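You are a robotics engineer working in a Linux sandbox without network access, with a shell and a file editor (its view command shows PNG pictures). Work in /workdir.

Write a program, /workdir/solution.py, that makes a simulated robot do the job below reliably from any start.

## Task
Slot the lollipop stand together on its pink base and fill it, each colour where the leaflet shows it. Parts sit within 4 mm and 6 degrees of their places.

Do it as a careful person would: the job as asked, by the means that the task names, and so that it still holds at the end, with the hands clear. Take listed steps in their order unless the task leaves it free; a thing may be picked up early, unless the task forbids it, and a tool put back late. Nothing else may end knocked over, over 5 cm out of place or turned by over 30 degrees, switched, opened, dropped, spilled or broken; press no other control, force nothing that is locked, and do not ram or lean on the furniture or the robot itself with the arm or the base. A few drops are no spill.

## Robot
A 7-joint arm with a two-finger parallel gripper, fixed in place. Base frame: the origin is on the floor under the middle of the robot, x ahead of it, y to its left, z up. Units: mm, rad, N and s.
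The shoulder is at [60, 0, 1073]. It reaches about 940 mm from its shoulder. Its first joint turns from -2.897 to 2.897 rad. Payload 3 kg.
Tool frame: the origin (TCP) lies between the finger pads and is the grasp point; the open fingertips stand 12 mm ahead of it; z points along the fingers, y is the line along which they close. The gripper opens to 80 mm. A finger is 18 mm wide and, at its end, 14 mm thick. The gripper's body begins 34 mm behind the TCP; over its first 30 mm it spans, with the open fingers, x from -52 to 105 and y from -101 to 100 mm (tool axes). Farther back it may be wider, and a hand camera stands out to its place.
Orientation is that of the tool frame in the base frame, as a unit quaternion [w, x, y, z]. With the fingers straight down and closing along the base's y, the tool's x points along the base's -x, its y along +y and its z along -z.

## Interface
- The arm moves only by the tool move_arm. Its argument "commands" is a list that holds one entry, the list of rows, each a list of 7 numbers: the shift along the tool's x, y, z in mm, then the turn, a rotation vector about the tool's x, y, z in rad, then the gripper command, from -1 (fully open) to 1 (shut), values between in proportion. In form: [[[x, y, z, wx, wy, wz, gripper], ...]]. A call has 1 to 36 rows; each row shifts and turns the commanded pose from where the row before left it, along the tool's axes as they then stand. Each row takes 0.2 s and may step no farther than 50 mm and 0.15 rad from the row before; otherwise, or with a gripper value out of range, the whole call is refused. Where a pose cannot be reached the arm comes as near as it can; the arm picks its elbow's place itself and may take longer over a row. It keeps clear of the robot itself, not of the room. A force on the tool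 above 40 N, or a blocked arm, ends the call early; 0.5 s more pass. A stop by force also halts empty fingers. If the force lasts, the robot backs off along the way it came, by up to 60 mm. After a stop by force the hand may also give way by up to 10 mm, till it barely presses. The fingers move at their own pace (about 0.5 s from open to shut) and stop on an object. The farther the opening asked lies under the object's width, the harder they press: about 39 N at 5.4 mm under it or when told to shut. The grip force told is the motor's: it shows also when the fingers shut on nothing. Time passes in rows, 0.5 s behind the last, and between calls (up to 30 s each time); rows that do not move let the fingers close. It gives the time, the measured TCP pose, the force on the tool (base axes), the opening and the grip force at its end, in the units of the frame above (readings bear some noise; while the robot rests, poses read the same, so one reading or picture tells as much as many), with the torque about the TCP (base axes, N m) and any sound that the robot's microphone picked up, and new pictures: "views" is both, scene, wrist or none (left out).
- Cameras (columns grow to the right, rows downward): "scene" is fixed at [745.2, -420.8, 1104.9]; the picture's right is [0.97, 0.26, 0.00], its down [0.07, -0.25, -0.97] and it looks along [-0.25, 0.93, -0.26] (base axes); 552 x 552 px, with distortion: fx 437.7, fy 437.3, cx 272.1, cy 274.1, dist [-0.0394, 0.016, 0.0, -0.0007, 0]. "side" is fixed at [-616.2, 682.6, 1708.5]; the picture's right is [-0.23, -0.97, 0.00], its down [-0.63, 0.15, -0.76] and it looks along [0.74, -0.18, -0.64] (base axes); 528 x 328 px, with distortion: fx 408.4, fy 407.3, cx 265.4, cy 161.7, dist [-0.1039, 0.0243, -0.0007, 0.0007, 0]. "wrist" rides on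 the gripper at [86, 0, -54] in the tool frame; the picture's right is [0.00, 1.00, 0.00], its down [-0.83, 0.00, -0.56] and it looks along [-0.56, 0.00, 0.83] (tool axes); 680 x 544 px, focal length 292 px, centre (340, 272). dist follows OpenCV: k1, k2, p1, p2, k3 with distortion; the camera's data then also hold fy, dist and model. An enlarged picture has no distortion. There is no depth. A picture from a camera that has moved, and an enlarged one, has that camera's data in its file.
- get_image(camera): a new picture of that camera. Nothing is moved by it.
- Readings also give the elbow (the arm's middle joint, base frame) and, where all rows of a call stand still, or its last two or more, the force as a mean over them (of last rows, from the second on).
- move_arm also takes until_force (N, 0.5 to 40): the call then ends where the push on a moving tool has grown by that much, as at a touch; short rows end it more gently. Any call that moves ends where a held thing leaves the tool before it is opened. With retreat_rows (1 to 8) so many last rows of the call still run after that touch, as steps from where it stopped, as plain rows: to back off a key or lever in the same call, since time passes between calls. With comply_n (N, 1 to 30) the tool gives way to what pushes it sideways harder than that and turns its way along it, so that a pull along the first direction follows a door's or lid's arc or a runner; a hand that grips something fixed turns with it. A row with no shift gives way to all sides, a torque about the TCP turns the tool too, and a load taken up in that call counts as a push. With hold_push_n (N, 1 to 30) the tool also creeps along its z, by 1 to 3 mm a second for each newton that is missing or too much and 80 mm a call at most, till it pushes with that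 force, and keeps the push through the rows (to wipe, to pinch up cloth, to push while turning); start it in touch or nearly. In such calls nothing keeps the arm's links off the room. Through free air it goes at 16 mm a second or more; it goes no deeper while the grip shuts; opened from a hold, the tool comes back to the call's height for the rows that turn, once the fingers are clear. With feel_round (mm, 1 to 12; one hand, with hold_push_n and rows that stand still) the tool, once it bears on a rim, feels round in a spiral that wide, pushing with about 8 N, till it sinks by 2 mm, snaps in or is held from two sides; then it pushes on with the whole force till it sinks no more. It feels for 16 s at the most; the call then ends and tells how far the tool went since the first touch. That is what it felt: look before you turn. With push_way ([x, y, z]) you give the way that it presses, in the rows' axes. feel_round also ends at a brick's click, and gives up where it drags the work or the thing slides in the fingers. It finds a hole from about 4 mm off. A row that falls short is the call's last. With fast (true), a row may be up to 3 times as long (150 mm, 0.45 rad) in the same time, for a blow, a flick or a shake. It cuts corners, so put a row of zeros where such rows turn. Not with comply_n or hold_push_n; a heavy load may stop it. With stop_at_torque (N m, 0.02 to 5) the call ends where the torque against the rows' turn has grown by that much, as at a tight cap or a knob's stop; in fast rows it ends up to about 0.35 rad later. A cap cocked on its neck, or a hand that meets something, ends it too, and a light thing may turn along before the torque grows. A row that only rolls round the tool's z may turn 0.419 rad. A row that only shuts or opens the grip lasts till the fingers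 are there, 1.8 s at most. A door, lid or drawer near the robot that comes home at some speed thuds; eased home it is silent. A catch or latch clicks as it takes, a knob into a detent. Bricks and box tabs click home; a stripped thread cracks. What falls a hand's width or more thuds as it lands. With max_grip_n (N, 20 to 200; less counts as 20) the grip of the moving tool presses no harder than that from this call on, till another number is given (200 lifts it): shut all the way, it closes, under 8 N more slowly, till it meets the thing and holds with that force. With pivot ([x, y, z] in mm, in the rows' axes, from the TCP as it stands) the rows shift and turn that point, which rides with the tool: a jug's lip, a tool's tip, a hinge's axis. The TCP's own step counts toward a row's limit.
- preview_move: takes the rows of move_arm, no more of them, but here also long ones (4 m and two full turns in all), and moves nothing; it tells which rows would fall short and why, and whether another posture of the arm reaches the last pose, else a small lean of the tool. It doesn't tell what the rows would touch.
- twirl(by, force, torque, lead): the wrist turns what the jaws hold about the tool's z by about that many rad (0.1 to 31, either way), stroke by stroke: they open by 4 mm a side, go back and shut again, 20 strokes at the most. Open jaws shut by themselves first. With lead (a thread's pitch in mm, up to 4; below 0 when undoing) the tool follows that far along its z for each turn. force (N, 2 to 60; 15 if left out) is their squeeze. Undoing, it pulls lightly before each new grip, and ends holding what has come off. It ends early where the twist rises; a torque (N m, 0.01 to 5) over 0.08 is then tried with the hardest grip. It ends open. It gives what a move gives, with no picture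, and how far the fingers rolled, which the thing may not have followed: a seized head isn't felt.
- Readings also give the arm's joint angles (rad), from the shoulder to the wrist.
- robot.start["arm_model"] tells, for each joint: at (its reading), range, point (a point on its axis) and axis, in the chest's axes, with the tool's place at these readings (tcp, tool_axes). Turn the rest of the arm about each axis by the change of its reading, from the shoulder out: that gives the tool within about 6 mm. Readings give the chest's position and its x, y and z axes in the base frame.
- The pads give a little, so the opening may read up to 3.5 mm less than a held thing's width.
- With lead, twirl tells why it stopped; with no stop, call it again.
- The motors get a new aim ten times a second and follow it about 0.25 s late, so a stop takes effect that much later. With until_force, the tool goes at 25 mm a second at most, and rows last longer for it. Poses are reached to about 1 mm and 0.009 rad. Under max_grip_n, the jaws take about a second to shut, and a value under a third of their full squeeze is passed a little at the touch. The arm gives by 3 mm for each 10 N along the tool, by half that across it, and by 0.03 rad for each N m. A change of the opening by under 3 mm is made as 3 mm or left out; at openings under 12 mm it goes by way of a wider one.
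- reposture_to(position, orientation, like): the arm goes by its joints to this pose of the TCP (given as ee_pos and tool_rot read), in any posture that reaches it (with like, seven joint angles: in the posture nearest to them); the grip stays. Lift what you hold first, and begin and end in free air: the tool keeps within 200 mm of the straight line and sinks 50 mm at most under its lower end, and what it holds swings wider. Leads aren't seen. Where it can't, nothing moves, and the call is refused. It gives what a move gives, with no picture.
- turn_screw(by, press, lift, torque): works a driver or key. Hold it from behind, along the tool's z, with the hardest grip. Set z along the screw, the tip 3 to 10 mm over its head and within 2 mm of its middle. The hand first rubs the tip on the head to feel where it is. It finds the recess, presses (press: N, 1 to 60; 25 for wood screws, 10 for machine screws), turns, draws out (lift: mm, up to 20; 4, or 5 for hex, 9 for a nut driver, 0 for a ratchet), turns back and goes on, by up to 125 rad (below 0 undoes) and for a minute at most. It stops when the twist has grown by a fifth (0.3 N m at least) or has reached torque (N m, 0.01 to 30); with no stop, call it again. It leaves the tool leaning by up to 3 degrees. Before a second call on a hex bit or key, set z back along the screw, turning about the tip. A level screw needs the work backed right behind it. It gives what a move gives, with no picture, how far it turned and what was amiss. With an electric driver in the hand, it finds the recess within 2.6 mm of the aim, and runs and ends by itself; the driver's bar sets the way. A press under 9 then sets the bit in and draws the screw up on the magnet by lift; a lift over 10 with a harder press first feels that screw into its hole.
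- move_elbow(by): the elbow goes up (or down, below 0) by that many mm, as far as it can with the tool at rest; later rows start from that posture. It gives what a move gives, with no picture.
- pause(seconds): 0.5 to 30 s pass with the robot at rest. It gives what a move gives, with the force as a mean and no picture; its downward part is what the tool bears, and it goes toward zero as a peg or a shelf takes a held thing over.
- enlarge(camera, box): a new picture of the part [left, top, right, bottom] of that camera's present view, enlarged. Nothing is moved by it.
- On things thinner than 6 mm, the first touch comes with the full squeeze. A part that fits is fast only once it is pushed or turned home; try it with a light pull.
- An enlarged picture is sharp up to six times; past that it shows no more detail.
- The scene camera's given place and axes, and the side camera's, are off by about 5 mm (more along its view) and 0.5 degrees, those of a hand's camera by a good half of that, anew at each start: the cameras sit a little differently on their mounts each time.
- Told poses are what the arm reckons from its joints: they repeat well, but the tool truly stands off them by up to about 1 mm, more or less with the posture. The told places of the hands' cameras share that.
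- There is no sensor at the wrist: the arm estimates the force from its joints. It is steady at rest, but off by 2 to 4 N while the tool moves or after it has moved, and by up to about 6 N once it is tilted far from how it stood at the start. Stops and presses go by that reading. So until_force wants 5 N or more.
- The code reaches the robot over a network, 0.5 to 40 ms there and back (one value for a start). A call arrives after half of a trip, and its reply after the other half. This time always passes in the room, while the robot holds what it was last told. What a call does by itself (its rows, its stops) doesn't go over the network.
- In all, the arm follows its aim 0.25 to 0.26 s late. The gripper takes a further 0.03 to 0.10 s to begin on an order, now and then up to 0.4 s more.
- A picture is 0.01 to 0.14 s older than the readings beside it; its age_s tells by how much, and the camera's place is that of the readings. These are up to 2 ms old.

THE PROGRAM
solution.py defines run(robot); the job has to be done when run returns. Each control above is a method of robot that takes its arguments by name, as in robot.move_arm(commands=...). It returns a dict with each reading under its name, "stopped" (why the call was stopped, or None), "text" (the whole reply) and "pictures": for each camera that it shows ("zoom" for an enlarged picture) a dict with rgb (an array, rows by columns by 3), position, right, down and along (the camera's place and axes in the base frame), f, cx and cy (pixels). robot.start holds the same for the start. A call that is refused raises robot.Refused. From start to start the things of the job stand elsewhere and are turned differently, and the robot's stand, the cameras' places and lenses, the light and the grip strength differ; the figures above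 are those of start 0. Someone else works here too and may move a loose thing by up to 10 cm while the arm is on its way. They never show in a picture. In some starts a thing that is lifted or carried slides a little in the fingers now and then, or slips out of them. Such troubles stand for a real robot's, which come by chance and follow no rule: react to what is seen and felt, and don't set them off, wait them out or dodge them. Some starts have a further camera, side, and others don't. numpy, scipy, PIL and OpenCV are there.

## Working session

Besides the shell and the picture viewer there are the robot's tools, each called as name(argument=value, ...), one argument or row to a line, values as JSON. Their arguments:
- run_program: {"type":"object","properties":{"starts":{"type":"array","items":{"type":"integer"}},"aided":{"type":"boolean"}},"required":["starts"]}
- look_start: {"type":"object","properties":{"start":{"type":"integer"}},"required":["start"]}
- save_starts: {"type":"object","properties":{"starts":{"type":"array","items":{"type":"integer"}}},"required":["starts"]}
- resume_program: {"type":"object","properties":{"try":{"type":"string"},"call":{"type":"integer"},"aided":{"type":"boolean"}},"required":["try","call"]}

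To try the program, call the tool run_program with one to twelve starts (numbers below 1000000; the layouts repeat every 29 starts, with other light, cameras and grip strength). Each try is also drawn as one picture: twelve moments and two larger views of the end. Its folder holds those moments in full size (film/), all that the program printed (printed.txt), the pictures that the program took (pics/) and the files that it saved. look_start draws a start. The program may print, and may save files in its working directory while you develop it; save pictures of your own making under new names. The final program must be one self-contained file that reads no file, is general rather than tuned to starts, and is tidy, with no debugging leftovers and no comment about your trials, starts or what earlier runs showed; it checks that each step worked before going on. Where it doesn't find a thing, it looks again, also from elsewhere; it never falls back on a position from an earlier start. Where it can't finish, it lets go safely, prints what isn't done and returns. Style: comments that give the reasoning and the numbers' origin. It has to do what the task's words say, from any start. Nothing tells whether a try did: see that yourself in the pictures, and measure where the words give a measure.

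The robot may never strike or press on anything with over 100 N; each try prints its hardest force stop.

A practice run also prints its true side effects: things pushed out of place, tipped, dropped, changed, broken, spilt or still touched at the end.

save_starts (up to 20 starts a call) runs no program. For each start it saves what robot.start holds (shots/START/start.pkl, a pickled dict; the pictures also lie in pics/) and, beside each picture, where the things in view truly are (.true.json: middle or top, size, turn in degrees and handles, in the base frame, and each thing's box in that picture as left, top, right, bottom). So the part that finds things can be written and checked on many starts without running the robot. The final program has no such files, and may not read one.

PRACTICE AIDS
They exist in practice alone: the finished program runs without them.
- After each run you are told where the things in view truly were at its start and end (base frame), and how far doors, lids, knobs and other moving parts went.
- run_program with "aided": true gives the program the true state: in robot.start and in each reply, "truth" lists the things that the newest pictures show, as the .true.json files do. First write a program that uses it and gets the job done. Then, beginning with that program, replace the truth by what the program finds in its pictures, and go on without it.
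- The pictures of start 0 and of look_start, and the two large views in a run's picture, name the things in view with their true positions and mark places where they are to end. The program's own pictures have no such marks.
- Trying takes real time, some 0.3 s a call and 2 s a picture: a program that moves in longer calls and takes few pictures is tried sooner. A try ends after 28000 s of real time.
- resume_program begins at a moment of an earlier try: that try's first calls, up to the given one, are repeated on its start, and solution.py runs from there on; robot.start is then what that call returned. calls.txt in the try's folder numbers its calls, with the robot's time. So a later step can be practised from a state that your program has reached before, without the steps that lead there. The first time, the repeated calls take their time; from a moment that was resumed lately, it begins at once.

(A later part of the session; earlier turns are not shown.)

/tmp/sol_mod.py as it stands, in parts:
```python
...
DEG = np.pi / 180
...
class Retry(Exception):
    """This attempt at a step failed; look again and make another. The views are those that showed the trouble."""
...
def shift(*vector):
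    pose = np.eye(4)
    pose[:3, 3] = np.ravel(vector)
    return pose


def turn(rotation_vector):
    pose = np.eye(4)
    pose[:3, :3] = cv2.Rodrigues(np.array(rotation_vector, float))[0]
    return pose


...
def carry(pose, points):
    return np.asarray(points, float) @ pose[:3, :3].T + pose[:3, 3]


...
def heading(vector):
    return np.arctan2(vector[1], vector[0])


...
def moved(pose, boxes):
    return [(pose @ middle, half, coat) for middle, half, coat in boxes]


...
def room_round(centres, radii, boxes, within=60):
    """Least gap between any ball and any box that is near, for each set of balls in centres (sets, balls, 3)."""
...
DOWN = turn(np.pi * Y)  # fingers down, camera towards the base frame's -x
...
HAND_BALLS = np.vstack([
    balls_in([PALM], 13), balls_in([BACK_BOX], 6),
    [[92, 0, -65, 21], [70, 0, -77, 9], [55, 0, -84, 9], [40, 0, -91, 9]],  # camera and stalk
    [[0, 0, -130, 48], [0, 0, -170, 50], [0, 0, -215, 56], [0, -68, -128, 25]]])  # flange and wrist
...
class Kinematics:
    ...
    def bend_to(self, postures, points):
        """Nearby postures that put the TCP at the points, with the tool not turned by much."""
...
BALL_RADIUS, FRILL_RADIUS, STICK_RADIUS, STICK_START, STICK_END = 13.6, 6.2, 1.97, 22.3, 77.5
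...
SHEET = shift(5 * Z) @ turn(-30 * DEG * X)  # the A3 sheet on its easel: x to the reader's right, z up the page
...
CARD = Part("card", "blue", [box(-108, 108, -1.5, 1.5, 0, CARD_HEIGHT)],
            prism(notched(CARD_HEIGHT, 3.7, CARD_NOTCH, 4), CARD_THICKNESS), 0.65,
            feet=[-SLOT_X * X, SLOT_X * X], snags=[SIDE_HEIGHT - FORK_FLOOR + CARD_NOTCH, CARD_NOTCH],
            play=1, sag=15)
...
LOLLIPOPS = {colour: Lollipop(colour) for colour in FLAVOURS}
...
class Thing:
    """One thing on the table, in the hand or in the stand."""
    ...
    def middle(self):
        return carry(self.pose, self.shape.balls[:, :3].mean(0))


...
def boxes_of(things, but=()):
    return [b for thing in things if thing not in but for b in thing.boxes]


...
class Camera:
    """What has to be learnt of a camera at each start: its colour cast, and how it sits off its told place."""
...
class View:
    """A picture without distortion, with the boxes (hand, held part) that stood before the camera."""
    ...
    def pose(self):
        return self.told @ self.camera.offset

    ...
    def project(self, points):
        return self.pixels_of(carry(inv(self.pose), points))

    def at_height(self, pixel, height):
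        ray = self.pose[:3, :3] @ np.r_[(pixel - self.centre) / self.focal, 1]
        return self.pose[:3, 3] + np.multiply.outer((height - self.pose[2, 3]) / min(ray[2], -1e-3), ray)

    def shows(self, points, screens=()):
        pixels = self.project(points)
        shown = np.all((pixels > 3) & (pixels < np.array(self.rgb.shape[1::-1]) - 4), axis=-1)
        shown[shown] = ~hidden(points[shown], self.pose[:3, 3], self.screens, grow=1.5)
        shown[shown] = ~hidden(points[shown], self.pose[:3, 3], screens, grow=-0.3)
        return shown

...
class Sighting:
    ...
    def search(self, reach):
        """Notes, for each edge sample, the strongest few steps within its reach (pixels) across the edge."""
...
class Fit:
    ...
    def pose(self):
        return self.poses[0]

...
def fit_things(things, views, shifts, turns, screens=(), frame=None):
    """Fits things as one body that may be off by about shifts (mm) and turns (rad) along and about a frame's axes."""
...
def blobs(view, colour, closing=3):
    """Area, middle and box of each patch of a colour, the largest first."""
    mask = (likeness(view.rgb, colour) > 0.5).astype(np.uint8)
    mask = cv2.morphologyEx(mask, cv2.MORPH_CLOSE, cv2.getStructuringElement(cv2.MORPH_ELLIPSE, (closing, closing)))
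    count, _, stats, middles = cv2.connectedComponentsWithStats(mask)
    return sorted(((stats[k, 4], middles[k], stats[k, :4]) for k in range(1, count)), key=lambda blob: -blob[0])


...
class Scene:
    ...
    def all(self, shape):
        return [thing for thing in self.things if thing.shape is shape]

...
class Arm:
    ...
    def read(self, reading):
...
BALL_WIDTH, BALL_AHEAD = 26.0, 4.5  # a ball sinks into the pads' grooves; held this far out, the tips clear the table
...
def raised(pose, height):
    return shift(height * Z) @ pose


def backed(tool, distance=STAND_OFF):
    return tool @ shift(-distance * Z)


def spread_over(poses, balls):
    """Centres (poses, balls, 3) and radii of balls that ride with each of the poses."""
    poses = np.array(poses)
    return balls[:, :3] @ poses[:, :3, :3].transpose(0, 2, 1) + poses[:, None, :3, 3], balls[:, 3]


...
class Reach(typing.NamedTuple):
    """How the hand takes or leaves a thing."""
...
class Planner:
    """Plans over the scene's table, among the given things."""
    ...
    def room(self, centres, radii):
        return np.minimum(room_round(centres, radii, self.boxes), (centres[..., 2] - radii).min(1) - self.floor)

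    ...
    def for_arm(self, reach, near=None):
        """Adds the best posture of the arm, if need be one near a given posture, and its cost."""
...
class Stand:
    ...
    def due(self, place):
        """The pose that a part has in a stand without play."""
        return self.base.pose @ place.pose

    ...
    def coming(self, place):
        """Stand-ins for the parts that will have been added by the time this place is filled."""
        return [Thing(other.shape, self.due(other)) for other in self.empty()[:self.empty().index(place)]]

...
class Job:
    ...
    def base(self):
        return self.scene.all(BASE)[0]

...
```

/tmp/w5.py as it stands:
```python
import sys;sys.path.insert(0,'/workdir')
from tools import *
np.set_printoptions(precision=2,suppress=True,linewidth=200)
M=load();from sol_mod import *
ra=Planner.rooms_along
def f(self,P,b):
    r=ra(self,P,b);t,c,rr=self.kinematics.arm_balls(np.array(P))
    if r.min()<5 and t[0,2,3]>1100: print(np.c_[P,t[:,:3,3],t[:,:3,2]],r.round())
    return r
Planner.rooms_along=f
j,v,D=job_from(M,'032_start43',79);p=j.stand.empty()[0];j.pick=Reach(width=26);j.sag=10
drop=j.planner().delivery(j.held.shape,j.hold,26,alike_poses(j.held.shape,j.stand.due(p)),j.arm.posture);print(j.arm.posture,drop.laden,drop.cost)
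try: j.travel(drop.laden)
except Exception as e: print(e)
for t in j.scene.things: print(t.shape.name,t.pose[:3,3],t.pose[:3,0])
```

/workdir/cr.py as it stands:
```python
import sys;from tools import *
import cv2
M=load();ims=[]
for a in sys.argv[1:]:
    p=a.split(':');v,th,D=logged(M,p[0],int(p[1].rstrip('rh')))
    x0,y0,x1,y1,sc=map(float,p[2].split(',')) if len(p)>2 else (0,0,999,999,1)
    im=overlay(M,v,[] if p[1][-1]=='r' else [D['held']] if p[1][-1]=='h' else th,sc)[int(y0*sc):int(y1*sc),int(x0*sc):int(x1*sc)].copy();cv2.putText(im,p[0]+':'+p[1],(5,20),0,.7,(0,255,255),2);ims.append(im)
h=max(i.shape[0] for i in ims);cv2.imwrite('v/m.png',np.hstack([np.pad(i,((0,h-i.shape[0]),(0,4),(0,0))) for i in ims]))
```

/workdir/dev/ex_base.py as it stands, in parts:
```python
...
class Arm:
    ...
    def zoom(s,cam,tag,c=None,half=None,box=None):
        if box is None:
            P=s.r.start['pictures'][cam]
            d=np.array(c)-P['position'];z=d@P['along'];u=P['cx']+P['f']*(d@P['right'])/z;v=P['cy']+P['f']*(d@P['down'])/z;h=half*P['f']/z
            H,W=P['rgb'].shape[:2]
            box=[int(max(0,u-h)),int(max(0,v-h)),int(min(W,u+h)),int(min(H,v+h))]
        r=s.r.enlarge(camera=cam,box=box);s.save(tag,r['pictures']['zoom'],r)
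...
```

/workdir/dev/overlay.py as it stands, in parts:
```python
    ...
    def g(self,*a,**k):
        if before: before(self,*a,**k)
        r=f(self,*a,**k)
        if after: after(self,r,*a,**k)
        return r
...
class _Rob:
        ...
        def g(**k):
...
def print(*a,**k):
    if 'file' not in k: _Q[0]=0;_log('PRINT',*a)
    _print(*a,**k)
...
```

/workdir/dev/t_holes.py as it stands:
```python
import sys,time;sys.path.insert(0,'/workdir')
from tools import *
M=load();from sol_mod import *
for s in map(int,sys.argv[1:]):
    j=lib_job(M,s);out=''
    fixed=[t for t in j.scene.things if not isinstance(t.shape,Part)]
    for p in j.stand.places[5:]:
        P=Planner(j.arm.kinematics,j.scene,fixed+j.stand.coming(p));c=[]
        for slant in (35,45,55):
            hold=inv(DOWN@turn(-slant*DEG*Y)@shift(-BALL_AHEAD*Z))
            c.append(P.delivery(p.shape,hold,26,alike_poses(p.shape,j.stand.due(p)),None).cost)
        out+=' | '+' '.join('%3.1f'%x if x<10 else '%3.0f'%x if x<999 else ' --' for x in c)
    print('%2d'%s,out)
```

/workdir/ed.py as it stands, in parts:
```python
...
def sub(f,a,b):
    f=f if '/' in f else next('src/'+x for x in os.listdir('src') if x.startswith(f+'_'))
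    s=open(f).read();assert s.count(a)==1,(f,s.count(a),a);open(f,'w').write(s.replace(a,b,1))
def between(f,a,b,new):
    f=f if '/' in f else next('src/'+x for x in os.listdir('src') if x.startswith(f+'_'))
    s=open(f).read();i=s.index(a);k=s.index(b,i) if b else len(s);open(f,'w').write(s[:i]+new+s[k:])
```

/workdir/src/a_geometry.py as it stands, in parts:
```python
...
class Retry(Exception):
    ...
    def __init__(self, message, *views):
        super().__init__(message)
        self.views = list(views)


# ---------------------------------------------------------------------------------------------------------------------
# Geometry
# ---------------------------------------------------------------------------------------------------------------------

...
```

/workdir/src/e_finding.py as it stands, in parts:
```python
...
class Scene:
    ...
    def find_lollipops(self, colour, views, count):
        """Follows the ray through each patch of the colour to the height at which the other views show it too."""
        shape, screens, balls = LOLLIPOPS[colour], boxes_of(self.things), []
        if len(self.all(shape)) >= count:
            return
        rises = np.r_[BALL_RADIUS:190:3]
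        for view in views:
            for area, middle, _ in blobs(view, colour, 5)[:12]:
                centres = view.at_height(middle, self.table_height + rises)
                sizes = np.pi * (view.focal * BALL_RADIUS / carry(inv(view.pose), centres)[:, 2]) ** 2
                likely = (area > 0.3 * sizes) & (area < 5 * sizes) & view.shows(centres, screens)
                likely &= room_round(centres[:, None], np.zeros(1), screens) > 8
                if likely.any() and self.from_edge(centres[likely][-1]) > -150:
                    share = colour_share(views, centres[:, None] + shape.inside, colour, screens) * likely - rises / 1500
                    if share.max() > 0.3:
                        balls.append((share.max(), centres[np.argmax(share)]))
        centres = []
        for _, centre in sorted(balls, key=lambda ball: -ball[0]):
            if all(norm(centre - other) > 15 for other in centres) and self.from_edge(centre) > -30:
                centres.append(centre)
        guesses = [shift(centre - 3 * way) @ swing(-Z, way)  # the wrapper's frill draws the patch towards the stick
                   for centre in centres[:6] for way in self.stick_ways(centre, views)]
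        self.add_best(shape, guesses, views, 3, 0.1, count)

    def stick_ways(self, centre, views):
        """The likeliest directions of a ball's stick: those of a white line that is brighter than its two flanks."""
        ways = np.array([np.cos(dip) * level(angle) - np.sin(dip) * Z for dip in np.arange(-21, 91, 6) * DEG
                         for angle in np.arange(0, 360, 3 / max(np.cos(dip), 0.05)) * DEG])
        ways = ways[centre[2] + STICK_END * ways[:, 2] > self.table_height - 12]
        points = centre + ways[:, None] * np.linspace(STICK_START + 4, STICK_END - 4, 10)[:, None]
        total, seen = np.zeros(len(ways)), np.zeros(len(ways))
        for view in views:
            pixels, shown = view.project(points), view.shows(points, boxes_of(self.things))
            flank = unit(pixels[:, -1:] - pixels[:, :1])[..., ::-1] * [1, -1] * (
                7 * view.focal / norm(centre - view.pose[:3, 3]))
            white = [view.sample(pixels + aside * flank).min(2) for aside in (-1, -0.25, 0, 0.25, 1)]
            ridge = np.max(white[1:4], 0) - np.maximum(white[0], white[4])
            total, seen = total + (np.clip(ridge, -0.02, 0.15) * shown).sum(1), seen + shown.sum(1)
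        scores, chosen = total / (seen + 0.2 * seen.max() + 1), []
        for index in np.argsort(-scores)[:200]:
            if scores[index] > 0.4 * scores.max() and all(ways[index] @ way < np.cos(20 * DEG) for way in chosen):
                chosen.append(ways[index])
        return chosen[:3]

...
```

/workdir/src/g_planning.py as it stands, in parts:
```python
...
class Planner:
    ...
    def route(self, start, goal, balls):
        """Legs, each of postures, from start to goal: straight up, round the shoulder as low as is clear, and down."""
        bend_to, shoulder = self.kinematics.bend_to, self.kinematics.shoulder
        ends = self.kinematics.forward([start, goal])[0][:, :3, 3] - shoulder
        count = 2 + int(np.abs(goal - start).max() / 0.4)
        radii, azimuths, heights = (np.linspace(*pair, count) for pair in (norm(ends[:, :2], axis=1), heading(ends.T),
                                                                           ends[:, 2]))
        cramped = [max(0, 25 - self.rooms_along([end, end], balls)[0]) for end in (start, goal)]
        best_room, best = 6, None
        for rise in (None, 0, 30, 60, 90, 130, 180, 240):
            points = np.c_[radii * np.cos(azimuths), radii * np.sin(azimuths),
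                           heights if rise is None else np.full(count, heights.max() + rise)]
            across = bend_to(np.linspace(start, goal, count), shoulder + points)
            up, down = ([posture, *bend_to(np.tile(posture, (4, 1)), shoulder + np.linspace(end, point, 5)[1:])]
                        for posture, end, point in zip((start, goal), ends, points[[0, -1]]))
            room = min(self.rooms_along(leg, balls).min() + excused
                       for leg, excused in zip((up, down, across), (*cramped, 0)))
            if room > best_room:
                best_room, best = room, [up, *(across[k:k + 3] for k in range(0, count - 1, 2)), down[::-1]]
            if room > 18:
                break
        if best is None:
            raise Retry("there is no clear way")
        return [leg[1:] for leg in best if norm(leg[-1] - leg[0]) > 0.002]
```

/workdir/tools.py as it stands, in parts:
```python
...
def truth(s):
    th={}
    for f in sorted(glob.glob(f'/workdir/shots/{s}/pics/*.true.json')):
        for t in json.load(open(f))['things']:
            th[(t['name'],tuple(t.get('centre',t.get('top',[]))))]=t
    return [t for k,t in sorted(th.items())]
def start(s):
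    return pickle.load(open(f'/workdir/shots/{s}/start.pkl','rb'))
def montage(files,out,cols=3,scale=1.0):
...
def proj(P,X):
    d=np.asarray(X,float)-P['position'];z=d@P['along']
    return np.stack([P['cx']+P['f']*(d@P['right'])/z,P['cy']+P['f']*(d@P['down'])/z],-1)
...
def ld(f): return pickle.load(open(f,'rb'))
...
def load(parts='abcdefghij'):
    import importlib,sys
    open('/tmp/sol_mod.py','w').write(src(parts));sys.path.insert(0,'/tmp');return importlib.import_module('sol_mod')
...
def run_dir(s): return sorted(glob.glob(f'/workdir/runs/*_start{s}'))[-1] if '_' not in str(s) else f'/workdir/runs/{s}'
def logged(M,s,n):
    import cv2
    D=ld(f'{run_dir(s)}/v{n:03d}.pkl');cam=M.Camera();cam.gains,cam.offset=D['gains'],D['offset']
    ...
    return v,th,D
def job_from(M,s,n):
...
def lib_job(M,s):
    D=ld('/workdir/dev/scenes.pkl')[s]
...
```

```bash
cd /workdir && cat > /tmp/l2.py <<'E'
import sys;sys.path.insert(0,'/workdir')
from tools import *
import cv2
M=load();from sol_mod import *
NEW=SHEET
best=[]
for s in ('032_start16','032_start28','032_start22','032_start30','032_start52'):
    D0=ld('/workdir/dev/scenes.pkl')[int(s.split('start')[1])];L=[p for a,p in D0['things'] if a=='leaflet'][0]@SHEET
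    for f in sorted(glob.glob(run_dir(s)+'/v*.pkl')):
        D=ld(f);P=D['pic']
        c=carry(L,[[-210,0,0],[210,0,0],[210,0,297],[-210,0,297]]);uv=proj({k:np.array(x) for k,x in P.items()},c)
        if np.all((c-P['position'])@P['along']>0) and uv.min()>-60 and uv[:,0].max()<740 and uv[:,1].max()<420: best.append((cv2.contourArea(np.float32(uv)),s,int(f[-7:-4]),L))
best.sort(key=lambda b:-b[0]);print([b[:3] for b in best[:5]])
a,s,n,L=best[0];v,th,D=logged(M,s,n)
A,B=np.meshgrid(np.arange(-210,210,.4),np.arange(297,0,-.4));uv=v.project(carry(L,np.stack([A,0*A,B],-1))).astype(np.float32)
cv2.imwrite('v/m.png',cv2.remap(v.raw[...,::-1].copy(),uv[...,0],uv[...,1],cv2.INTER_CUBIC))
E
python3 /tmp/l2.py; python3 -c "
from tools import *
import glob
montage(sorted(glob.glob('runs/004_start5/pics/0*zoom.png'))[:12],'v/m2.png',4,0.5)"
```

```text
[(50909.21493230632, '032_start30', 109), (49320.18037721538, '032_start30', 112), (48105.263489943696, '032_start30', 115), (38126.6655837897, '032_start30', 118)]
```

View /workdir/v/m2.png

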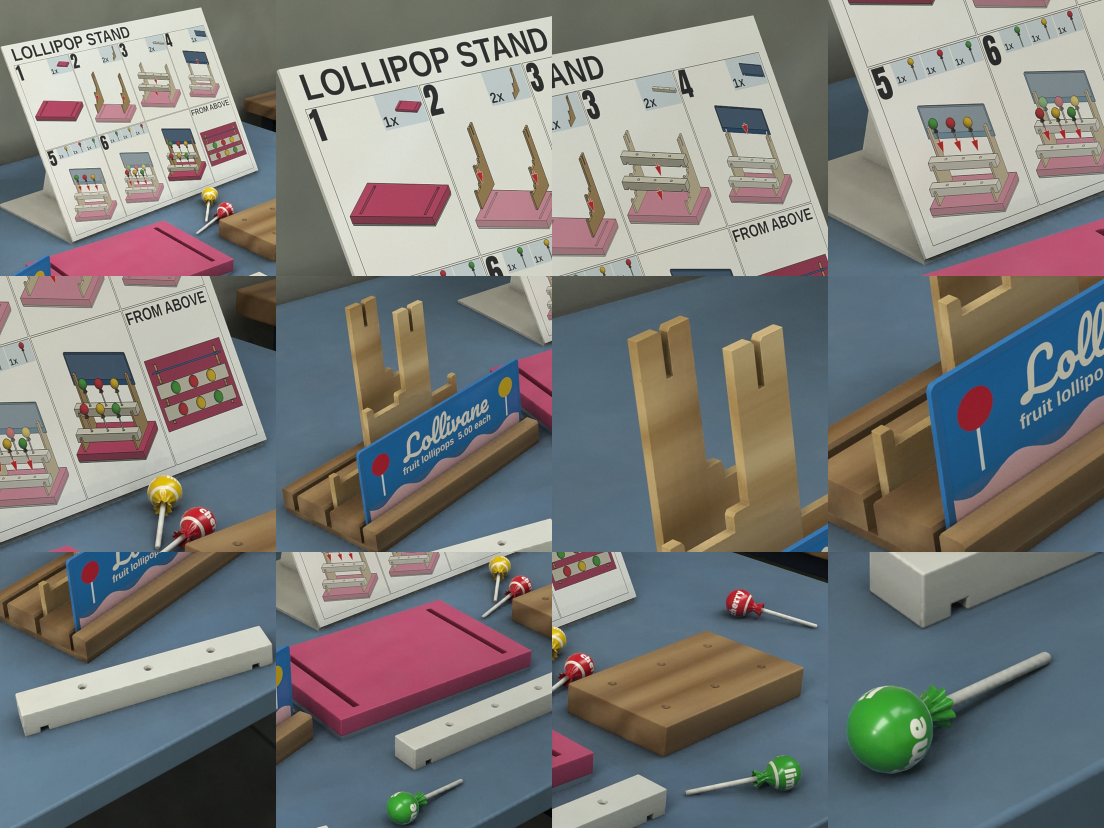

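```bash
cd /workdir && sed -i 's/    j=lib_job(M,s);out=..$/    j=lib_job(M,s%100);out=""\n    if s>=100: j.base.pose=j.base.pose@turn(np.pi*Z)/' dev/t_holes.py && python3 dev/t_holes.py 100 108 109 110 113 116 126 127 128 101 112 122; python3 - <<'E'
import sys;sys.path.insert(0,'/workdir')
from tools import *
M=load();from sol_mod import *
# views that see the back of the seated card
ims=[]
for s in ('032_start28','032_start30','032_start52','032_start38'):
    n=len(glob.glob(run_dir(s)+'/v*.pkl'))
    best=None
    for k in range(4,11):
        v,th,D=logged(M,s,k);th=logged(M,s,14)[1];c=[t for t in th if t.shape is CARD]
        if not c: continue
        c=c[0];e=carry(inv(c.pose),v.pose[:3,3]);sg=np.sign(carry(inv(c.pose),[0,0,800])[1])
        if v.shows(c.middle[None])[0] and (best is None or e[1]*sg<best[0]): best=(e[1]*sg,v,v.project(c.middle))
    if best:
        print(s,best[0]);x,y=np.int32(best[2]);ims.append(np.pad(best[1].raw[...,::-1],((120,120),(120,120),(0,0)))[y:y+240,x:x+240])
montage(ims,'v/m.png',4,1.3)
E
```

```text
100  |  --  --  -- | 3.6 1.4 1.5 | 0.6 0.8 1.0 |  --  --  -- | 4.3 4.8 2.9 | 0.6 0.8 1.0
108  | 0.9 1.1 1.0 | 0.8 1.0 1.3 | 0.7 2.0 2.2 | 1.1 1.4 1.3 | 1.0 1.0 1.5 | 0.6 1.9 2.5
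109  | 0.8 0.9 0.9 | 0.6 0.8 1.0 | 0.4 0.6 1.0 | 2.0 1.5 1.2 | 0.8 0.8 1.0 | 0.4 0.7 1.2
110  | 0.8 1.0 1.0 | 0.7 0.9 1.1 | 0.5 0.8 1.4 | 1.5 1.6 1.3 | 0.9 0.9 1.1 | 0.5 0.8 1.9
113  | 1.0 1.6 1.8 | 2.1 2.1 2.3 | 1.3 1.3 1.3 | 1.0 1.8 2.3 | 1.8 2.0 2.3 | 1.2 1.2 1.3
116  | 0.7 0.9 1.0 | 0.7 0.9 1.3 | 0.5 1.6 2.7 | 0.9 1.1 1.2 | 0.9 0.9 1.5 | 0.5 1.9 2.8
126  | 0.8 1.0 1.0 | 0.8 1.1 1.5 | 0.9 2.5 2.9 | 1.0 1.3 1.3 | 1.0 1.0 1.5 | 0.6 2.5 2.7
127  | 0.7 0.8 0.8 | 0.5 0.7 1.0 | 0.3 0.6 1.0 | 0.8 0.9 1.1 | 0.7 0.7 1.0 | 0.4 0.7 1.3
128  | 0.8 1.0 0.9 | 0.7 0.9 1.1 | 0.4 0.7 1.0 | 1.7 1.6 1.2 | 0.8 0.8 1.1 | 0.4 0.7 1.2
101  | 0.3 0.4 0.5 | 0.4 0.5 3.3 | 0.5 0.6 4.6 | 0.4 0.5 0.6 | 0.6 2.5  -- | 0.7  --  --
112  | 0.6 2.1  -- | 0.5 1.7  -- | 0.5 0.9 2.9 | 1.5  --  -- | 1.7  --  -- | 1.1 2.2 2.8
122  | 0.4 0.5 1.0 | 0.4 0.5 1.3 | 0.4 0.5 0.7 | 0.5 0.7 1.2 | 0.6 1.0 3.7 | 0.6 0.9 2.9
032_start28 47.821966488080534
032_start30 160.06263029496654
032_start52 -247.27969963783096
032_start38 -1.9916734886689937
```

View /workdir/v/m.png

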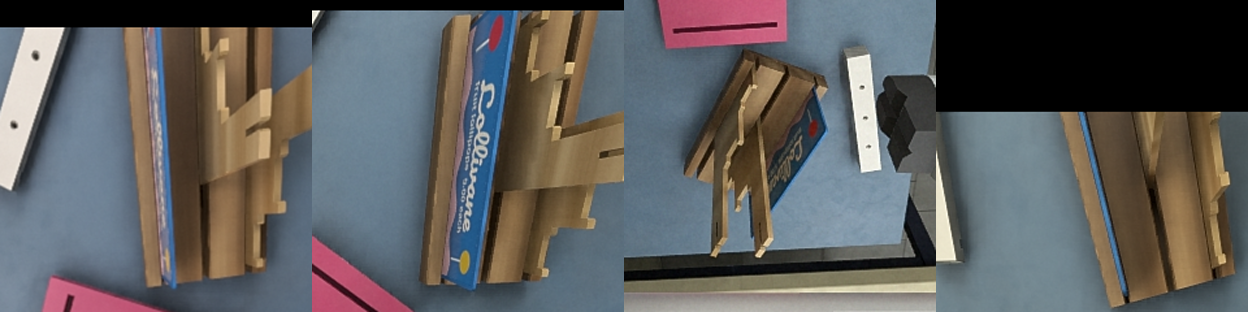

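```bash
cd /workdir && cat > /tmp/h2.py <<'E'
import sys,time;sys.path.insert(0,'/workdir')
from tools import *
M=load();from sol_mod import *
for s,pi in ((28,10),(9,10),(0,10),(0,7),(100,5),(27,10)):
    j=lib_job(M,s%100)
    if s>=100: j.base.pose=j.base.pose@turn(np.pi*Z)
    fixed=[t for t in j.scene.things if not isinstance(t.shape,Part)]
    p=j.stand.places[pi];g=j.stand.due(p)
    for nm,com in (('last',j.stand.coming(p)),('first',j.stand.coming(j.stand.places[5 if pi<8 else 8]))):
      P=Planner(j.arm.kinematics,j.scene,fixed+com);out=''
      for side in (0,-25,25):
       for slant in (35,45,55):
        hold=inv(DOWN@turn(side*DEG*X)@turn(-slant*DEG*Y)@shift(-BALL_AHEAD*Z));best=[-99,-99,-99]
        for a in range(0,360,4):
            tool=g@turn(a*DEG*Z)@inv(hold)
            r=P.room(*spread_over([backed(tool,d) for d in (0,12,25,40,60)]+[raised(tool,h) for h in (12,25,38,50)],HAND_BALLS))
            if r[0]>0 and P.for_arm(Reach(0,tool,26,40,50)).cost<1000:
                best=np.maximum(best,[r.min(),r[[0,1,2,5,6,7,8]].min(),r[[0,1,2,5,6]].min()])
        out+=' %3.0f%3.0f%3.0f,'%tuple(np.maximum(best,-9))
       out+='|'
      print('%3d %2d %5s'%(s,pi,nm),out)
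E
python3 /tmp/h2.py
```

```text
 28 10  last   -9 -9 -9,  -9 -9 -9,  -9 -9 -9,|  -9 -9 -9,  -9 -9 -9,  -9 -9 -9,|  -9 -9 -5,  -9 -9 -9,  -9 -9 -9,|
 28 10 first   -9 -9 -9,  -9 -9 -9,  -9 -9 -9,|   3  3  3,  -9 -9 -9,  -9 -9 -9,|  20 20 20,  15 15 16,   7  7  7,|
  9 10  last   15 16 16,   6 12 12,   1  1  1,|   3  3  3,   0  0  0,   2  2  2,|  11 22 22,   2 15 15,  -4  9  9,|
  9 10 first   20 20 20,   6 12 12,   1  1  1,|   3  3  3,   0  0  0,   2  2  2,|  21 27 27,  15 21 21,  13 16 16,|
  0 10  last   19 19 19,  16 16 16,  20 20 20,|  19 19 19,  28 28 28,  25 25 25,|  25 25 25,  23 23 23,  23 23 23,|
  0 10 first   28 28 28,  39 39 39,  44 44 44,|  19 19 19,  29 29 29,  31 31 31,|  39 39 39,  45 45 45,  42 42 42,|
  0  7  last   17 17 17,  16 16 16,  20 20 20,|   7  7  7,  23 23 23,  27 27 27,|  25 25 25,  23 23 23,  23 23 23,|
  0  7 first   25 25 25,  38 38 38,  51 51 51,|   7  7  7,  23 23 23,  38 38 38,|  34 34 34,  45 45 45,  50 50 50,|
100  5  last   -9 -9 -9,  -9 -9 -9,   3  3  3,|  21 21 21,  28 28 28,  28 28 28,|  -9 -9 -9,  -9 -9 -9,  -9 -9 -9,|
100  5 first   -9 -9 -9,  -9 -9 -9,   3  3  3,|  21 21 21,  28 28 28,  28 28 28,|  -9 -9 -9,  -9 -9 -9,  -9 -9 -9,|
 27 10  last   22 22 22,  16 16 16,  14 14 14,|  19 19 19,  24 24 24,  20 20 20,|  22 22 22,  19 19 19,  16 16 16,|
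 27 10 first   28 28 28,  39 39 39,  32 32 32,|  19 19 19,  24 24 24,  24 24 24,|  33 33 33,  37 37 37,  34 34 34,|
```

```bash
cd /workdir && cat > dev/t_tilt.py <<'E'
import sys,os;sys.path.insert(0,'/workdir')
from tools import *
np.set_printoptions(precision=1,suppress=True,linewidth=200)
M=load();from sol_mod import *
for d in sorted(sum([glob.glob(f'/workdir/runs/{r}*') for r in sys.argv[2:]],[])):
    s=os.path.basename(d);fs=sorted(glob.glob(d+'/v*.pkl'));N=len(fs)
    j,v,D=job_from(M,s,N);V=[logged(M,s,n)[0] for n in (N-2,N-1,N)]
    TR=[ld(f)['truth'] for f in fs]
    for p in j.stand.places[5:]:
        if not p.thing: continue
        c=carry(j.stand.due(p),[0,0,-31.8]);h=[]
        for n,tr in enumerate(TR):
            for t in tr:
                if 'lolli' in t['name'] and norm(t['centre']-c)<7 and t['tilt']>2 and (not h or h[-1][1]!=t['tilt']): h.append((n+1,t['tilt']));last=t
        if not h or h[-1][1]<int(sys.argv[1]): continue
        f=fit_things([Thing(p.shape,j.stand.due(p))],V,0.5,0.08,boxes_of(j.scene.things,[p.thing]),j.stand.due(p)@shift((9-STICK_END)*Z))
        print(s[4:],p.name[0],p.name.split()[-2][0],h,'lean',f.pose[:3,2]@j.base.pose[:3,:2]/DEG,'sup %.2f'%f.support,'true d',(last['centre']-c)@j.base.pose[:3,:3])
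E
python3 dev/t_tilt.py 6 032 027; python3 dev/t_tilt.py 3 032_start35 032_start11
```

```text
start1 g b [(79, 4), (83, 7)] lean [5.2 4.8] sup 0.48 true d [1.8 3.5 2.2]
start15 r b [(86, 5), (130, 6)] lean [-2.8  5.7] sup 0.80 true d [-1.8  3.1  0.5]
start15 y b [(97, 7)] lean [5.5 5.5] sup 0.70 true d [3.  3.6 0.5]
start21 g b [(76, 4), (85, 5), (98, 6)] lean [3.7 4.8] sup 0.70 true d [1.5 4.7 1.3]
start24 y b [(85, 6), (107, 7)] lean [4.7 4.6] sup 0.76 true d [3.4 3.8 2.2]
start26 g b [(61, 4), (72, 6), (83, 7)] lean [-4.3  3.6] sup 0.74 true d [-2.4  2.4  2.3]
start26 y b [(83, 5), (94, 6)] lean [ 5.8 -4.8] sup 0.80 true d [ 4.4 -2.3  2.3]
start6 g b [(79, 5), (112, 6)] lean [3. 5.] sup 0.88 true d [1.9 3.  1.7]
start6 r b [(90, 5), (130, 6)] lean [4.3 4.4] sup 0.81 true d [2.1 2.6 1.7]
start22 g b [(76, 7)] lean [3.5 7.8] sup 0.26 true d [2.  3.1 1.8]
start30 g b [(73, 5), (118, 6), (145, 7)] lean [4.2 5. ] sup 0.89 true d [3.5 4.  1.9]
start30 r b [(88, 5), (115, 6)] lean [4.4 4.9] sup 0.85 true d [3.5 3.1 2.1]
start30 r f [(118, 4), (130, 5), (148, 6)] lean [-2.8  5. ] sup 0.83 true d [-1.1  3.6  1.9]
start38 r b [(112, 5), (157, 6)] lean [-4.1  5.5] sup 0.88 true d [-2.5  3.7  0.9]
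start38 r f [(142, 4), (157, 5), (172, 6)] lean [-3.7  4.9] sup 0.79 true d [-1.3  3.4  0.8]
start41 y f [(172, 5), (187, 6)] lean [-3.7  5.4] sup 0.81 true d [-2.8  4.5  2.4]
start41 g f [(187, 6)] lean [5.2 4. ] sup 0.84 true d [2.8 4.  2.5]
start43 y f [(160, 6), (175, 7)] lean [-5.2  6.2] sup 0.75 true d [-3.6  4.3  0.1]
start48 r b [(98, 5), (128, 7)] lean [-3.3  4.9] sup 0.81 true d [-2.   3.2  1.2]
start48 y b [(113, 7)] lean [-4.   5.3] sup 0.78 true d [-2.1  4.3  1.1]
start52 g b [(92, 7)] lean [ 4.9 -4.5] sup 0.77 true d [ 2.9 -3.6  2. ]
start11 g b [(109, 5)] lean [-0.1  5.6] sup 0.80 true d [0.6 2.7 0.2]
start11 r b [(124, 5)] lean [-0.3  5.2] sup 0.70 true d [0.4 3.5 0.3]
start11 y b [(139, 4), (151, 5)] lean [-1.3  5.6] sup 0.79 true d [-0.4  3.6  0.4]
start11 r f [(154, 5)] lean [0.4 6.1] sup 0.67 true d [1.4 3.4 0.2]
start11 y f [(169, 4), (181, 5)] lean [-0.5  5.5] sup 0.79 true d [-0.8  3.4  0.3]
start11 g f [(184, 5)] lean [-0.6  5.2] sup 0.78 true d [-0.2  2.1  0.4]
start35 g b [(84, 5)] lean [-1.2  5.8] sup 0.79 true d [-1.7  4.1  1.4]
start35 r b [(99, 5)] lean [-0.4  6.1] sup 0.86 true d [-0.6  4.3  1.5]
start35 y b [(114, 5)] lean [1.2 4.8] sup 0.75 true d [-0.4  3.8  1.7]
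start35 r f [(129, 4), (144, 5)] lean [-0.9  5.9] sup 0.71 true d [-1.   4.3  1.4]
start35 y f [(144, 5)] lean [-1.2  6. ] sup 0.70 true d [-0.7  3.8  1.5]
start35 g f [(159, 5)] lean [-0.5  5.5] sup 0.75 true d [-0.5  3.3  1.7]
```

```bash
cd /workdir && ls -d runs/02[3-7]* runs/032* | wc -l; grep -h -E "PRINT (Trying|Not)" runs/02[3-7]*/log.txt runs/032*/log.txt | sed -E 's/.*PRINT //;s/(red|green|yellow) //g;s/Not in place.*//' | sort | uniq -c | sort -rn; grep -B4 -A3 -E "back rail does not sit" runs/032_start11/log.txt | cut -c1-170;  grep -B5 -A5 -E "not seen in the hand" runs/032_start35/log.txt | cut -c1-170; grep -B3 -E "PRINT Trying" runs/032_start4[68]/log.txt | sed 's/runs.032_start//;s/.log.txt//' | cut -c1-170
```

```text
52
     72 Trying again: there is no clear way
     24 Trying again: the lollipop is not where it was
     16 Trying again: the fingers missed the lollipop
     12 Trying again: the lollipop has slipped out
     12 Trying again: the card is not where it was
     10 Trying again: the side is not where it was
      9 Trying again: no card is to be seen
      8 Trying again: the header card does not go in
      6 Not finished: the same step keeps failing. 
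      5 Not finished: the lollipop cannot be reached. 
      3 Trying again: the rail is not where it was
      3 Trying again: the rail has slipped out
      3 Trying again: something is in the way to the lollipop
      2 Trying again: the card has slid in the fingers
      2 Not finished: there is no room for the lollipop
      2 Not finished: the right side leans and cannot be reached
      1 Trying again: the stand is not where it was
      1 Trying again: the side has slipped out
      1 Trying again: the rail is not seen in the hand
      1 Trying again: the lollipop in the front rail does not sit right
      1 Trying again: the lollipop in the back rail does not sit right
      1 Trying again: the lollipop in the back rail does not go in
      1 Trying again: the left side does not sit right
      1 Trying again: the left side does not go in
      1 Trying again: the back rail does not sit right
      1 Trying again: the back rail does not go in
      1 Not finished: there is no room for the side. 
      1 Not finished: there is no room for the lollipop. 
      1 Not finished: the same step keeps failing
      1 Not finished: the leaflet could not be read
  418 c263     stand v [75, 76, 77] share 0.95 n 4513 d [-0.   0.8  0. ] l[ 0.1 -0.  -0. ]t0 r[-0.8  0.  -0. ]t1 f[-0.2  0.4 -0. ]t0 b[0.3 0.2 0.1]t2
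  418 c263     fit rail 1 v [75, 76, 77] sup 0.99 col 0.96 n 791 d [ 0.1  0.1 -0. ] [-0.6  0.8 -0. ] err [-0.2  0.7  1.2] 0
  418 c263     fit rail 1 v [75, 76, 77] sup 0.98 col 0.96 n 966 d [0.3 0.1 2.5] [-0.6 -1.2 -0. ] err [-0.8  0.3  0.7] 2
  418 c263   NOT SITTING back rail
  418 c263 PRINT Trying again: the back rail does not sit right
  418 c263 LOOK AGAIN
  439 c275     stand v [75, 76, 77, 78, 79, 80] share 0.97 n 6902 d [-0.   0.6 -0.1] l[ 0.1  0.1 -0. ]t0 r[-0.9  0.  -0. ]t1 f[-0.1  0.5 -0. ]t0
  439 c275     fit leafle 1 v [75, 76, 77, 78, 79, 80] sup 0.60 col 0.98 n 548 d [ 1.2  1.3 -0.1] [-0.7  0.7  0. ] err [ 3.9  5.7 -0. ] 0
  294 c179 SEAT back rail
  309 c187     held rail v 48 sup 0.92 first 0.92/1 slid [-0.6  0.3 -0.1] [ 0.  0. -0.] err [0.3 0.6 0.9] 0 op 29.7
  309 c187     stand v [48] share 0.96 n 398 d [-0.3  0.4 -1. ] l[-0.3  0.2 -0. ]t0 r[ 0.3 -0.  -0. ]t0 f[ 0.5  0.4 -0.1]t0
  313 c189     HELD NOT SEEN
  313 c189     held rail v 49 sup 0.35 first 0.35/48 slid [ 0. -0.  0.] [ 0. -0.  0.] err [-0.3  0.9  0.7] 0 op 29.7
  313 c189 PRINT Trying again: the rail is not seen in the hand
  322 c193     held rail v 50 sup 0.76 first 0.76/1 slid [ 0.2 -0.1 -0.4] [ 0.   0.2 -0.1] err [-0.2  0.8  0.1] 0 op 29.7
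  328 c195    ! move_arm stopped in row 22: TOUCH {} [1.2, -0.9, 1.6] 29.7
  329 c196 RELEASE [ 1.5 -0.5  0.7]
  333 c199 LOOK AGAIN
  350 c210     stand v [51, 52, 53] share 0.95 n 3308 d [-0.2  0.8 -0.1] l[-0.1  0.1 -0. ]t0 r[ 0.1  0.  -0. ]t0 f[0.  0.2 0.1]t0
46-  164 c91      fit green  1 v [26] sup 0.96 col 0.93 n 44 d [-0.4 -0.2  0.5] [0.2 0.2 0.2] err [0.7 0.2 1.5] 81
46-  164 c91      fit green  1 v [26] sup 0.96 col 0.95 n 44 d [ 0.1 -0.1  1.1] [-0.7 -0.6 -0. ] err [0.8 0.2 1.4] 81
46-  165 c92     ! move_arm stopped in row 5: TOUCH {} [-1.9, -1.3, 2.5] 33.0
46:  167 c93  PRINT Trying again: something is in the way to the green lollipop
--
46-  484 c290     fit green  1 v [71] sup 0.03 col 0.95 n 74 d [-2.9  3.1 -0.3] [ 0.2 -0.2  5.7] err [ 11.3 -10.1   0.1] 81
46-  484 c290     fit green  1 v [71] sup 0.02 col 0.91 n 74 d [ 1.   2.1 -5.3] [ 3.  -3.8 -2. ] err [ 14.  -13.2  -2.7] 81
46-  484 c290     fit green  1 v [71] sup 0.03 col 0.94 n 74 d [-3.4  4.4 -0.3] [ 0.2 -0.2  7.4] err [ 11.4 -10.1   0.1] 81
46:  485 c291 PRINT Trying again: the green lollipop is not where it was
--
48-   68 c31      fit red lo 1 v [11] sup 0.94 col 0.92 n 66 d [-0.1  0.1 -0.1] [ 0.2 -0.1 -0.1] err [-1.   0.1 -0.7] 81
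48-   70 c33      fit red lo 1 v [12] sup 0.83 col 0.89 n 30 d [-0.4  0.6 -0.7] [ 1.  -0.5 -0.9] err [-1.6  0.7 -1.6] 81
48-   70 c33      fit red lo 1 v [12] sup 0.73 col 0.93 n 28 d [ 0.1 -0.2 -0.5] [ 0.5 -0.2  0.7] err [-1.5  0.3 -1.2] 81
48:   76 c37  PRINT Trying again: the fingers missed the red lollipop
--
48-  252 c143     fit side 1 v [36] sup 1.00 col 0.82 n 424 d [ 0.  -0.1  0.1] [-0.1 -0.  -0.2] err [-0.1  0.2  0.1] 0
48-  252 c143 TAKE side [332.5 694.4 744.9] cost 1.0 gap 47 rise 70 z [ -0.  -0. -10.] cpu 46
48-  258 c147     fit side 1 v [37] sup 0.94 col 0.57 n 421 d [-0.7 -0.3  0.7] [-0.  -0.3  0.1] err [-1.2 -0.7  0.2] 0
48:  259 c148 PRINT Trying again: the side is not where it was
```

```bash
cd /workdir && grep -B16 -E "NOT SITTING back rail" runs/032_start11/log.txt | head -17 | cut -c1-150; grep -B8 -m1 "PRINT Trying" runs/032_start46/log.txt | grep TAKE;  grep -B8 -m1 "PRINT Trying" runs/032_start48/log.txt | grep TAKE; python3 cr.py 032_start48:37:170,60,510,480,1 032_start35:49h:170,60,510,480,1 032_start46:26:170,60,510,480,1 032_start48:12:170,60,510,480,1
```

```text
  389 c240     stand v [70] share 0.93 n 489 d [ 0.8  1.6 -0. ] l[ 0.8 -0.1 -0. ]t1 r[-0.1  0.3 -0. ]t0 f[0.3 0.2 0.1]t0
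  389 c240   hover 2 [-2.3  0.3 17.9] [-2.3  0.1 19.3] F [0.9 0.8 0.7]
  392 c241    ! move_arm stopped in row 11: TOUCH {} [-1.1, -0.8, 2.2] 29.8
  392 c242     held rail v 71 sup 1.00 first 1.00/1 slid [0.2 0.3 0.3] [-0.  -0.1  0. ] err [0.9 0.9 0.3] 0 op 29.8
  392 c242     stand v [71] share 0.97 n 453 d [ 0.5  1.4 -0.3] l[ 0.3  0.3 -0. ]t0 r[ 0.3  0.1 -0. ]t0 f[ 0.1  0.6 -0.1]t0
  392 c242   lower [-2.   0.5  3.9] [-2.   0.2  5. ] F [-0.2 -1.4  2.2]
  394 c245     held rail v 72 sup 1.00 first 1.00/1 slid [-0.2 -0.2 -0.1] [ 0. -0.  0.] err [1.1 0.6 0.5] 0 op 29.8
  394 c245     stand v [72] share 0.92 n 497 d [0.6 2.2 0. ] l[ 0.4 -0.4 -0. ]t0 r[-0.7  0.3 -0. ]t0 f[ 0.2 -0.   0. ]t0
  396 c247   hover -2 [ 2.1  0.5 18.1] [ 2.1  0.  19.3] F [-0.5  0.6 -0.4]
  399 c248    ! move_arm stopped in row 12: TOUCH {} [-1.3, 1.1, 2.6] 29.8
  399 c249     held rail v 73 sup 0.96 first 0.96/1 slid [-0.1 -0.2  0.6] [ 0. -0.  0.] err [ 1.2  0.3 -1.4] 2 op 29.8
  399 c249     stand v [73] share 0.94 n 472 d [ 0.2  1.3 -0.4] l[ 1.4  0.2 -0. ]t1 r[ 0.6  0.1 -0. ]t0 f[ 0.6  0.7 -0.1]t0
  399 c249   lower [1.  0.4 0.8] [1.  0.3 0.8] F [-1.7 -0.1  2.6]
  400 c250 RELEASE [-1.3  1.1  2.3]
  405 c254     stand v [74] share 0.96 n 1006 d [ 0.5  1.3 -0. ] l[ 0.3  0.  -0. ]t0 r[-1.2 -0.  -0. ]t1 f[-0.4  0.7 -0. ]t0 b[0.2 0.5 0.4]t2
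  405 c254     fit rail 1 v [74] sup 1.00 col 0.98 n 189 d [-0.  -0.   2.5] [-1.  -0.7 -0. ] err [-0.2  0.6  1.1] 2
  405 c254   NOT SITTING back rail
  155 c85  TAKE green lollipop [550.8 199.1 753.8] cost 7.8 gap 33 rise 50 z [  0.   0. -10.] cpu 38
   37 c28  TAKE red lollipop [504.5 308.3 754.1] cost 6.0 gap 40 rise 60 z [ 1.2 -1.7 -9.8] cpu 28
```

View /workdir/v/m.png

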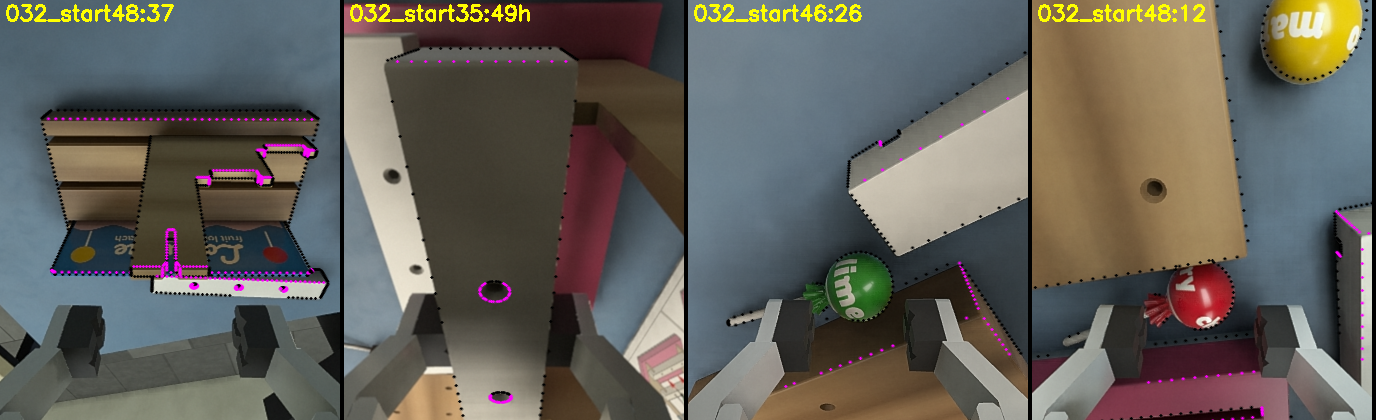

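```bash
cd /workdir && cp -r src /tmp/src_032 && cat ed.py && python3 - <<'E'
from ed import *
sub('a','''        self.views = list(views)
''','''        self.views = list(views)


class NoWay(Retry):
    """No route was found, and nothing has moved."""
''')
# finding
sub('e','''        shape, screens, balls = LOLLIPOPS[colour], boxes_of(self.things), []
        if len(self.all(shape)) >= count:
            return
''','''        shape, screens, balls = LOLLIPOPS[colour], boxes_of(self.things), []
        if len(self.all(shape)) >= count:
            return
        known = boxes_of(self.all(shape))
''')
sub('e','''                likely &= room_round(centres[:, None], np.zeros(1), screens) > 8
''','''                likely &= room_round(centres[:, None], np.zeros(1), screens) > 8
                likely &= view.shows(centres[:1], known)  # else the patch is that of a lollipop already found
''')
sub('e','np.arange(-21, 91, 6)','np.arange(-57, 91, 6)')
# route
between('g','            across = bend_to(np.linspace(start, goal, count), shoulder + points)\n','            room = min(','''            up, down = ([posture, *bend_to(np.tile(posture, (4, 1)), shoulder + np.linspace(end, point, 5)[1:])]
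                        for posture, end, point in zip((start, goal), ends, points[[0, -1]]))
            across = bend_to(np.linspace(up[-1], down[-1], count), shoulder + points)
''')
sub('g','raise Retry("there is no clear way")','raise NoWay("there is no clear way")')
E
grep -n -A8 "up, down = " src/g_planning.py; cat > /tmp/s1.py <<'E'
import sys,os;sys.path.insert(0,'/workdir')
from tools import *
M=load();from sol_mod import *
for s in sorted(map(int,os.listdir('/workdir/shots'))):
    v=View(start(s)['pictures']['scene'],Camera());b=blobs(v,'pink',7)
    t=[t for t in truth(s) if t['name']=='stand base']
    if not b: print(s,'none',end=' | ');continue
    p=v.at_height(b[0][1],773)
    print(s,b[0][0],'%.0f'%((heading(p-[60,0,0])-heading(np.array(t[0]['centre'])-[60,0,0]))/DEG),end=' | ')
E
python3 /tmp/s1.py; python3 /tmp/w5.py | head -3
```

```text
import os;os.chdir('/workdir')
def sub(f,a,b):
    f=f if '/' in f else next('src/'+x for x in os.listdir('src') if x.startswith(f+'_'))
    s=open(f).read();assert s.count(a)==1,(f,s.count(a),a);open(f,'w').write(s.replace(a,b,1))
def between(f,a,b,new):
    f=f if '/' in f else next('src/'+x for x in os.listdir('src') if x.startswith(f+'_'))
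    s=open(f).read();i=s.index(a);k=s.index(b,i) if b else len(s);open(f,'w').write(s[:i]+new+s[k:])
235:            up, down = ([posture, *bend_to(np.tile(posture, (4, 1)), shoulder + np.linspace(end, point, 5)[1:])]
236-                        for posture, end, point in zip((start, goal), ends, points[[0, -1]]))
237-            across = bend_to(np.linspace(up[-1], down[-1], count), shoulder + points)
238-            room = min(self.rooms_along(leg, balls).min() + excused
239-                       for leg, excused in zip((up, down, across), (*cramped, 0)))
240-            if room > best_room:
241-                best_room, best = room, [up, *(across[k:k + 3] for k in range(0, count - 1, 2)), down[::-1]]
242-            if room > 18:
243-                break
0 2189 -4 | 1 6431 3 | 2 4872 3 | 3 3370 4 | 4 3691 -1 | 5 6268 1 | 6 4730 3 | 7 2622 -8 | 8 3698 -4 | 9 3756 5 | 10 475 1 | 11 2891 -4 | 12 4484 5 | 13 2968 -6 | 14 2437 -8 | 15 3011 -4 | 16 2796 -4 | 17 4656 4 | 18 2485 -3 | 19 2939 -4 | 20 3526 -2 | 21 3804 -5 | 22 3452 -3 | 23 3848 -6 | 24 2216 -8 | 25 3264 -7 | 26 4036 4 | 27 2127 -5 | 28 3483 5 | 29 2225 -3 | 30 3416 -6 | 31 5588 5 | 33 5050 2 | 58 2371 -2 | 62 3584 3 | 87 2165 -5 | 100 2660 -5 | 200 2159 -7 | 300 2619 -3 | 400 3976 -5 | [ 0.24  0.85 -0.23  1.6  -0.83  0.48 -1.44] [-0.67  0.58  1.23  2.51 -0.82 -0.12 -0.13] 0.805669442771401
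type object 'R' has no attribute 'move_arm'
base [482.26 356.88 742.25] [ 0.76 -0.66 -0.  ]
```

```bash
cd /workdir && cat > /tmp/g1.py <<'E'
import sys,os,re;sys.path.insert(0,'/workdir')
from tools import *
M=load();from sol_mod import *
R=[]
for d in sorted(glob.glob('runs/027*')+glob.glob('runs/032*')):
    L=open(d+'/log.txt').read().split('\n')
    for i,l in enumerate(L):
        if ' TAKE ' in l and 'lolli' in l and ' LAY ' in L[i-1]:
            k=next(k for k in range(i+1,len(L)) if 'PRINT' in L[k] or 'laid' in L[k]);seg='\n'.join(L[i:k+1])
            vs=re.findall(r'fit .* v \[(\d+)\]',seg)
            if not vs or 'not where' in seg: continue
            D=ld(f'{d}/v{int(vs[0]):03d}.pkl');T=D['tool']@shift(60*Z)
            P=min((p for a,p,h in D['things'] if 'lolli' in a),key=lambda p:norm(p[:3,3]-T[:3,3]))
            cost,gap=re.search(r'cost (\S+) gap (\d+)',l).groups()
            op=re.findall(r'op (\S+)',seg)
            R.append((round(abs(P[:3,2]@T[:3,1]),2),int(gap),float(cost),d[5:].replace('_start','_'),op[:1],'NS'*('NOT SEEN' in seg),L[k][24:50] if 'PRINT' in L[k] else ''))
for r in sorted(R):
    if r[0]>0.3 or r[1]<40 or r[5] or r[6]: print(*r)
print(len(R))
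E
python3 /tmp/g1.py
```

```text
0.0 33 5.0 027_23 ['[708.1']  
0.0 40 0.9 032_30 ['[187.5']  again: the green lollipop 
0.0 40 1.0 032_28 ['[358.9']  again: the green lollipop 
0.01 40 2.7 032_52 ['[708.7']  again: the green lollipop 
0.49 40 2.1 032_16 ['[462.']  
0.49 40 2.2 032_28 ['[531.8']  
0.49 40 2.7 027_23 ['[669.3']  
0.49 40 2.8 032_38 ['[649.8']  
0.49 40 3.2 032_52 ['[670.']  
0.5 40 2.7 032_38 ['[700.9']  
0.7 33 5.3 032_48 ['[503.3']  
0.7 40 2.7 032_28 ['[381.7'] NS 
0.7 40 3.8 032_41 ['[612.7']  again: the green lollipop 
0.7 40 3.9 027_6 ['[737.']  
0.7 40 4.0 032_43 ['[588.4']  
0.7 40 4.0 032_48 ['[530.8']  
0.7 40 4.1 027_21 ['[774.9']  
0.7 40 4.3 032_35 ['[736.6']  
0.7 40 4.8 027_21 ['[849.']  
0.7 40 5.0 032_41 ['[714.2']  
0.86 33 7.8 032_46 ['[550.8']  again: something is in the
0.86 33 8.0 032_46 ['[551.1'] NS 
0.86 40 6.0 032_48 ['[504.5']  again: the fingers missed 
0.86 40 7.7 032_16 ['[514.8'] NS 
0.86 40 13.2 027_15 ['[910.1']  
89
```

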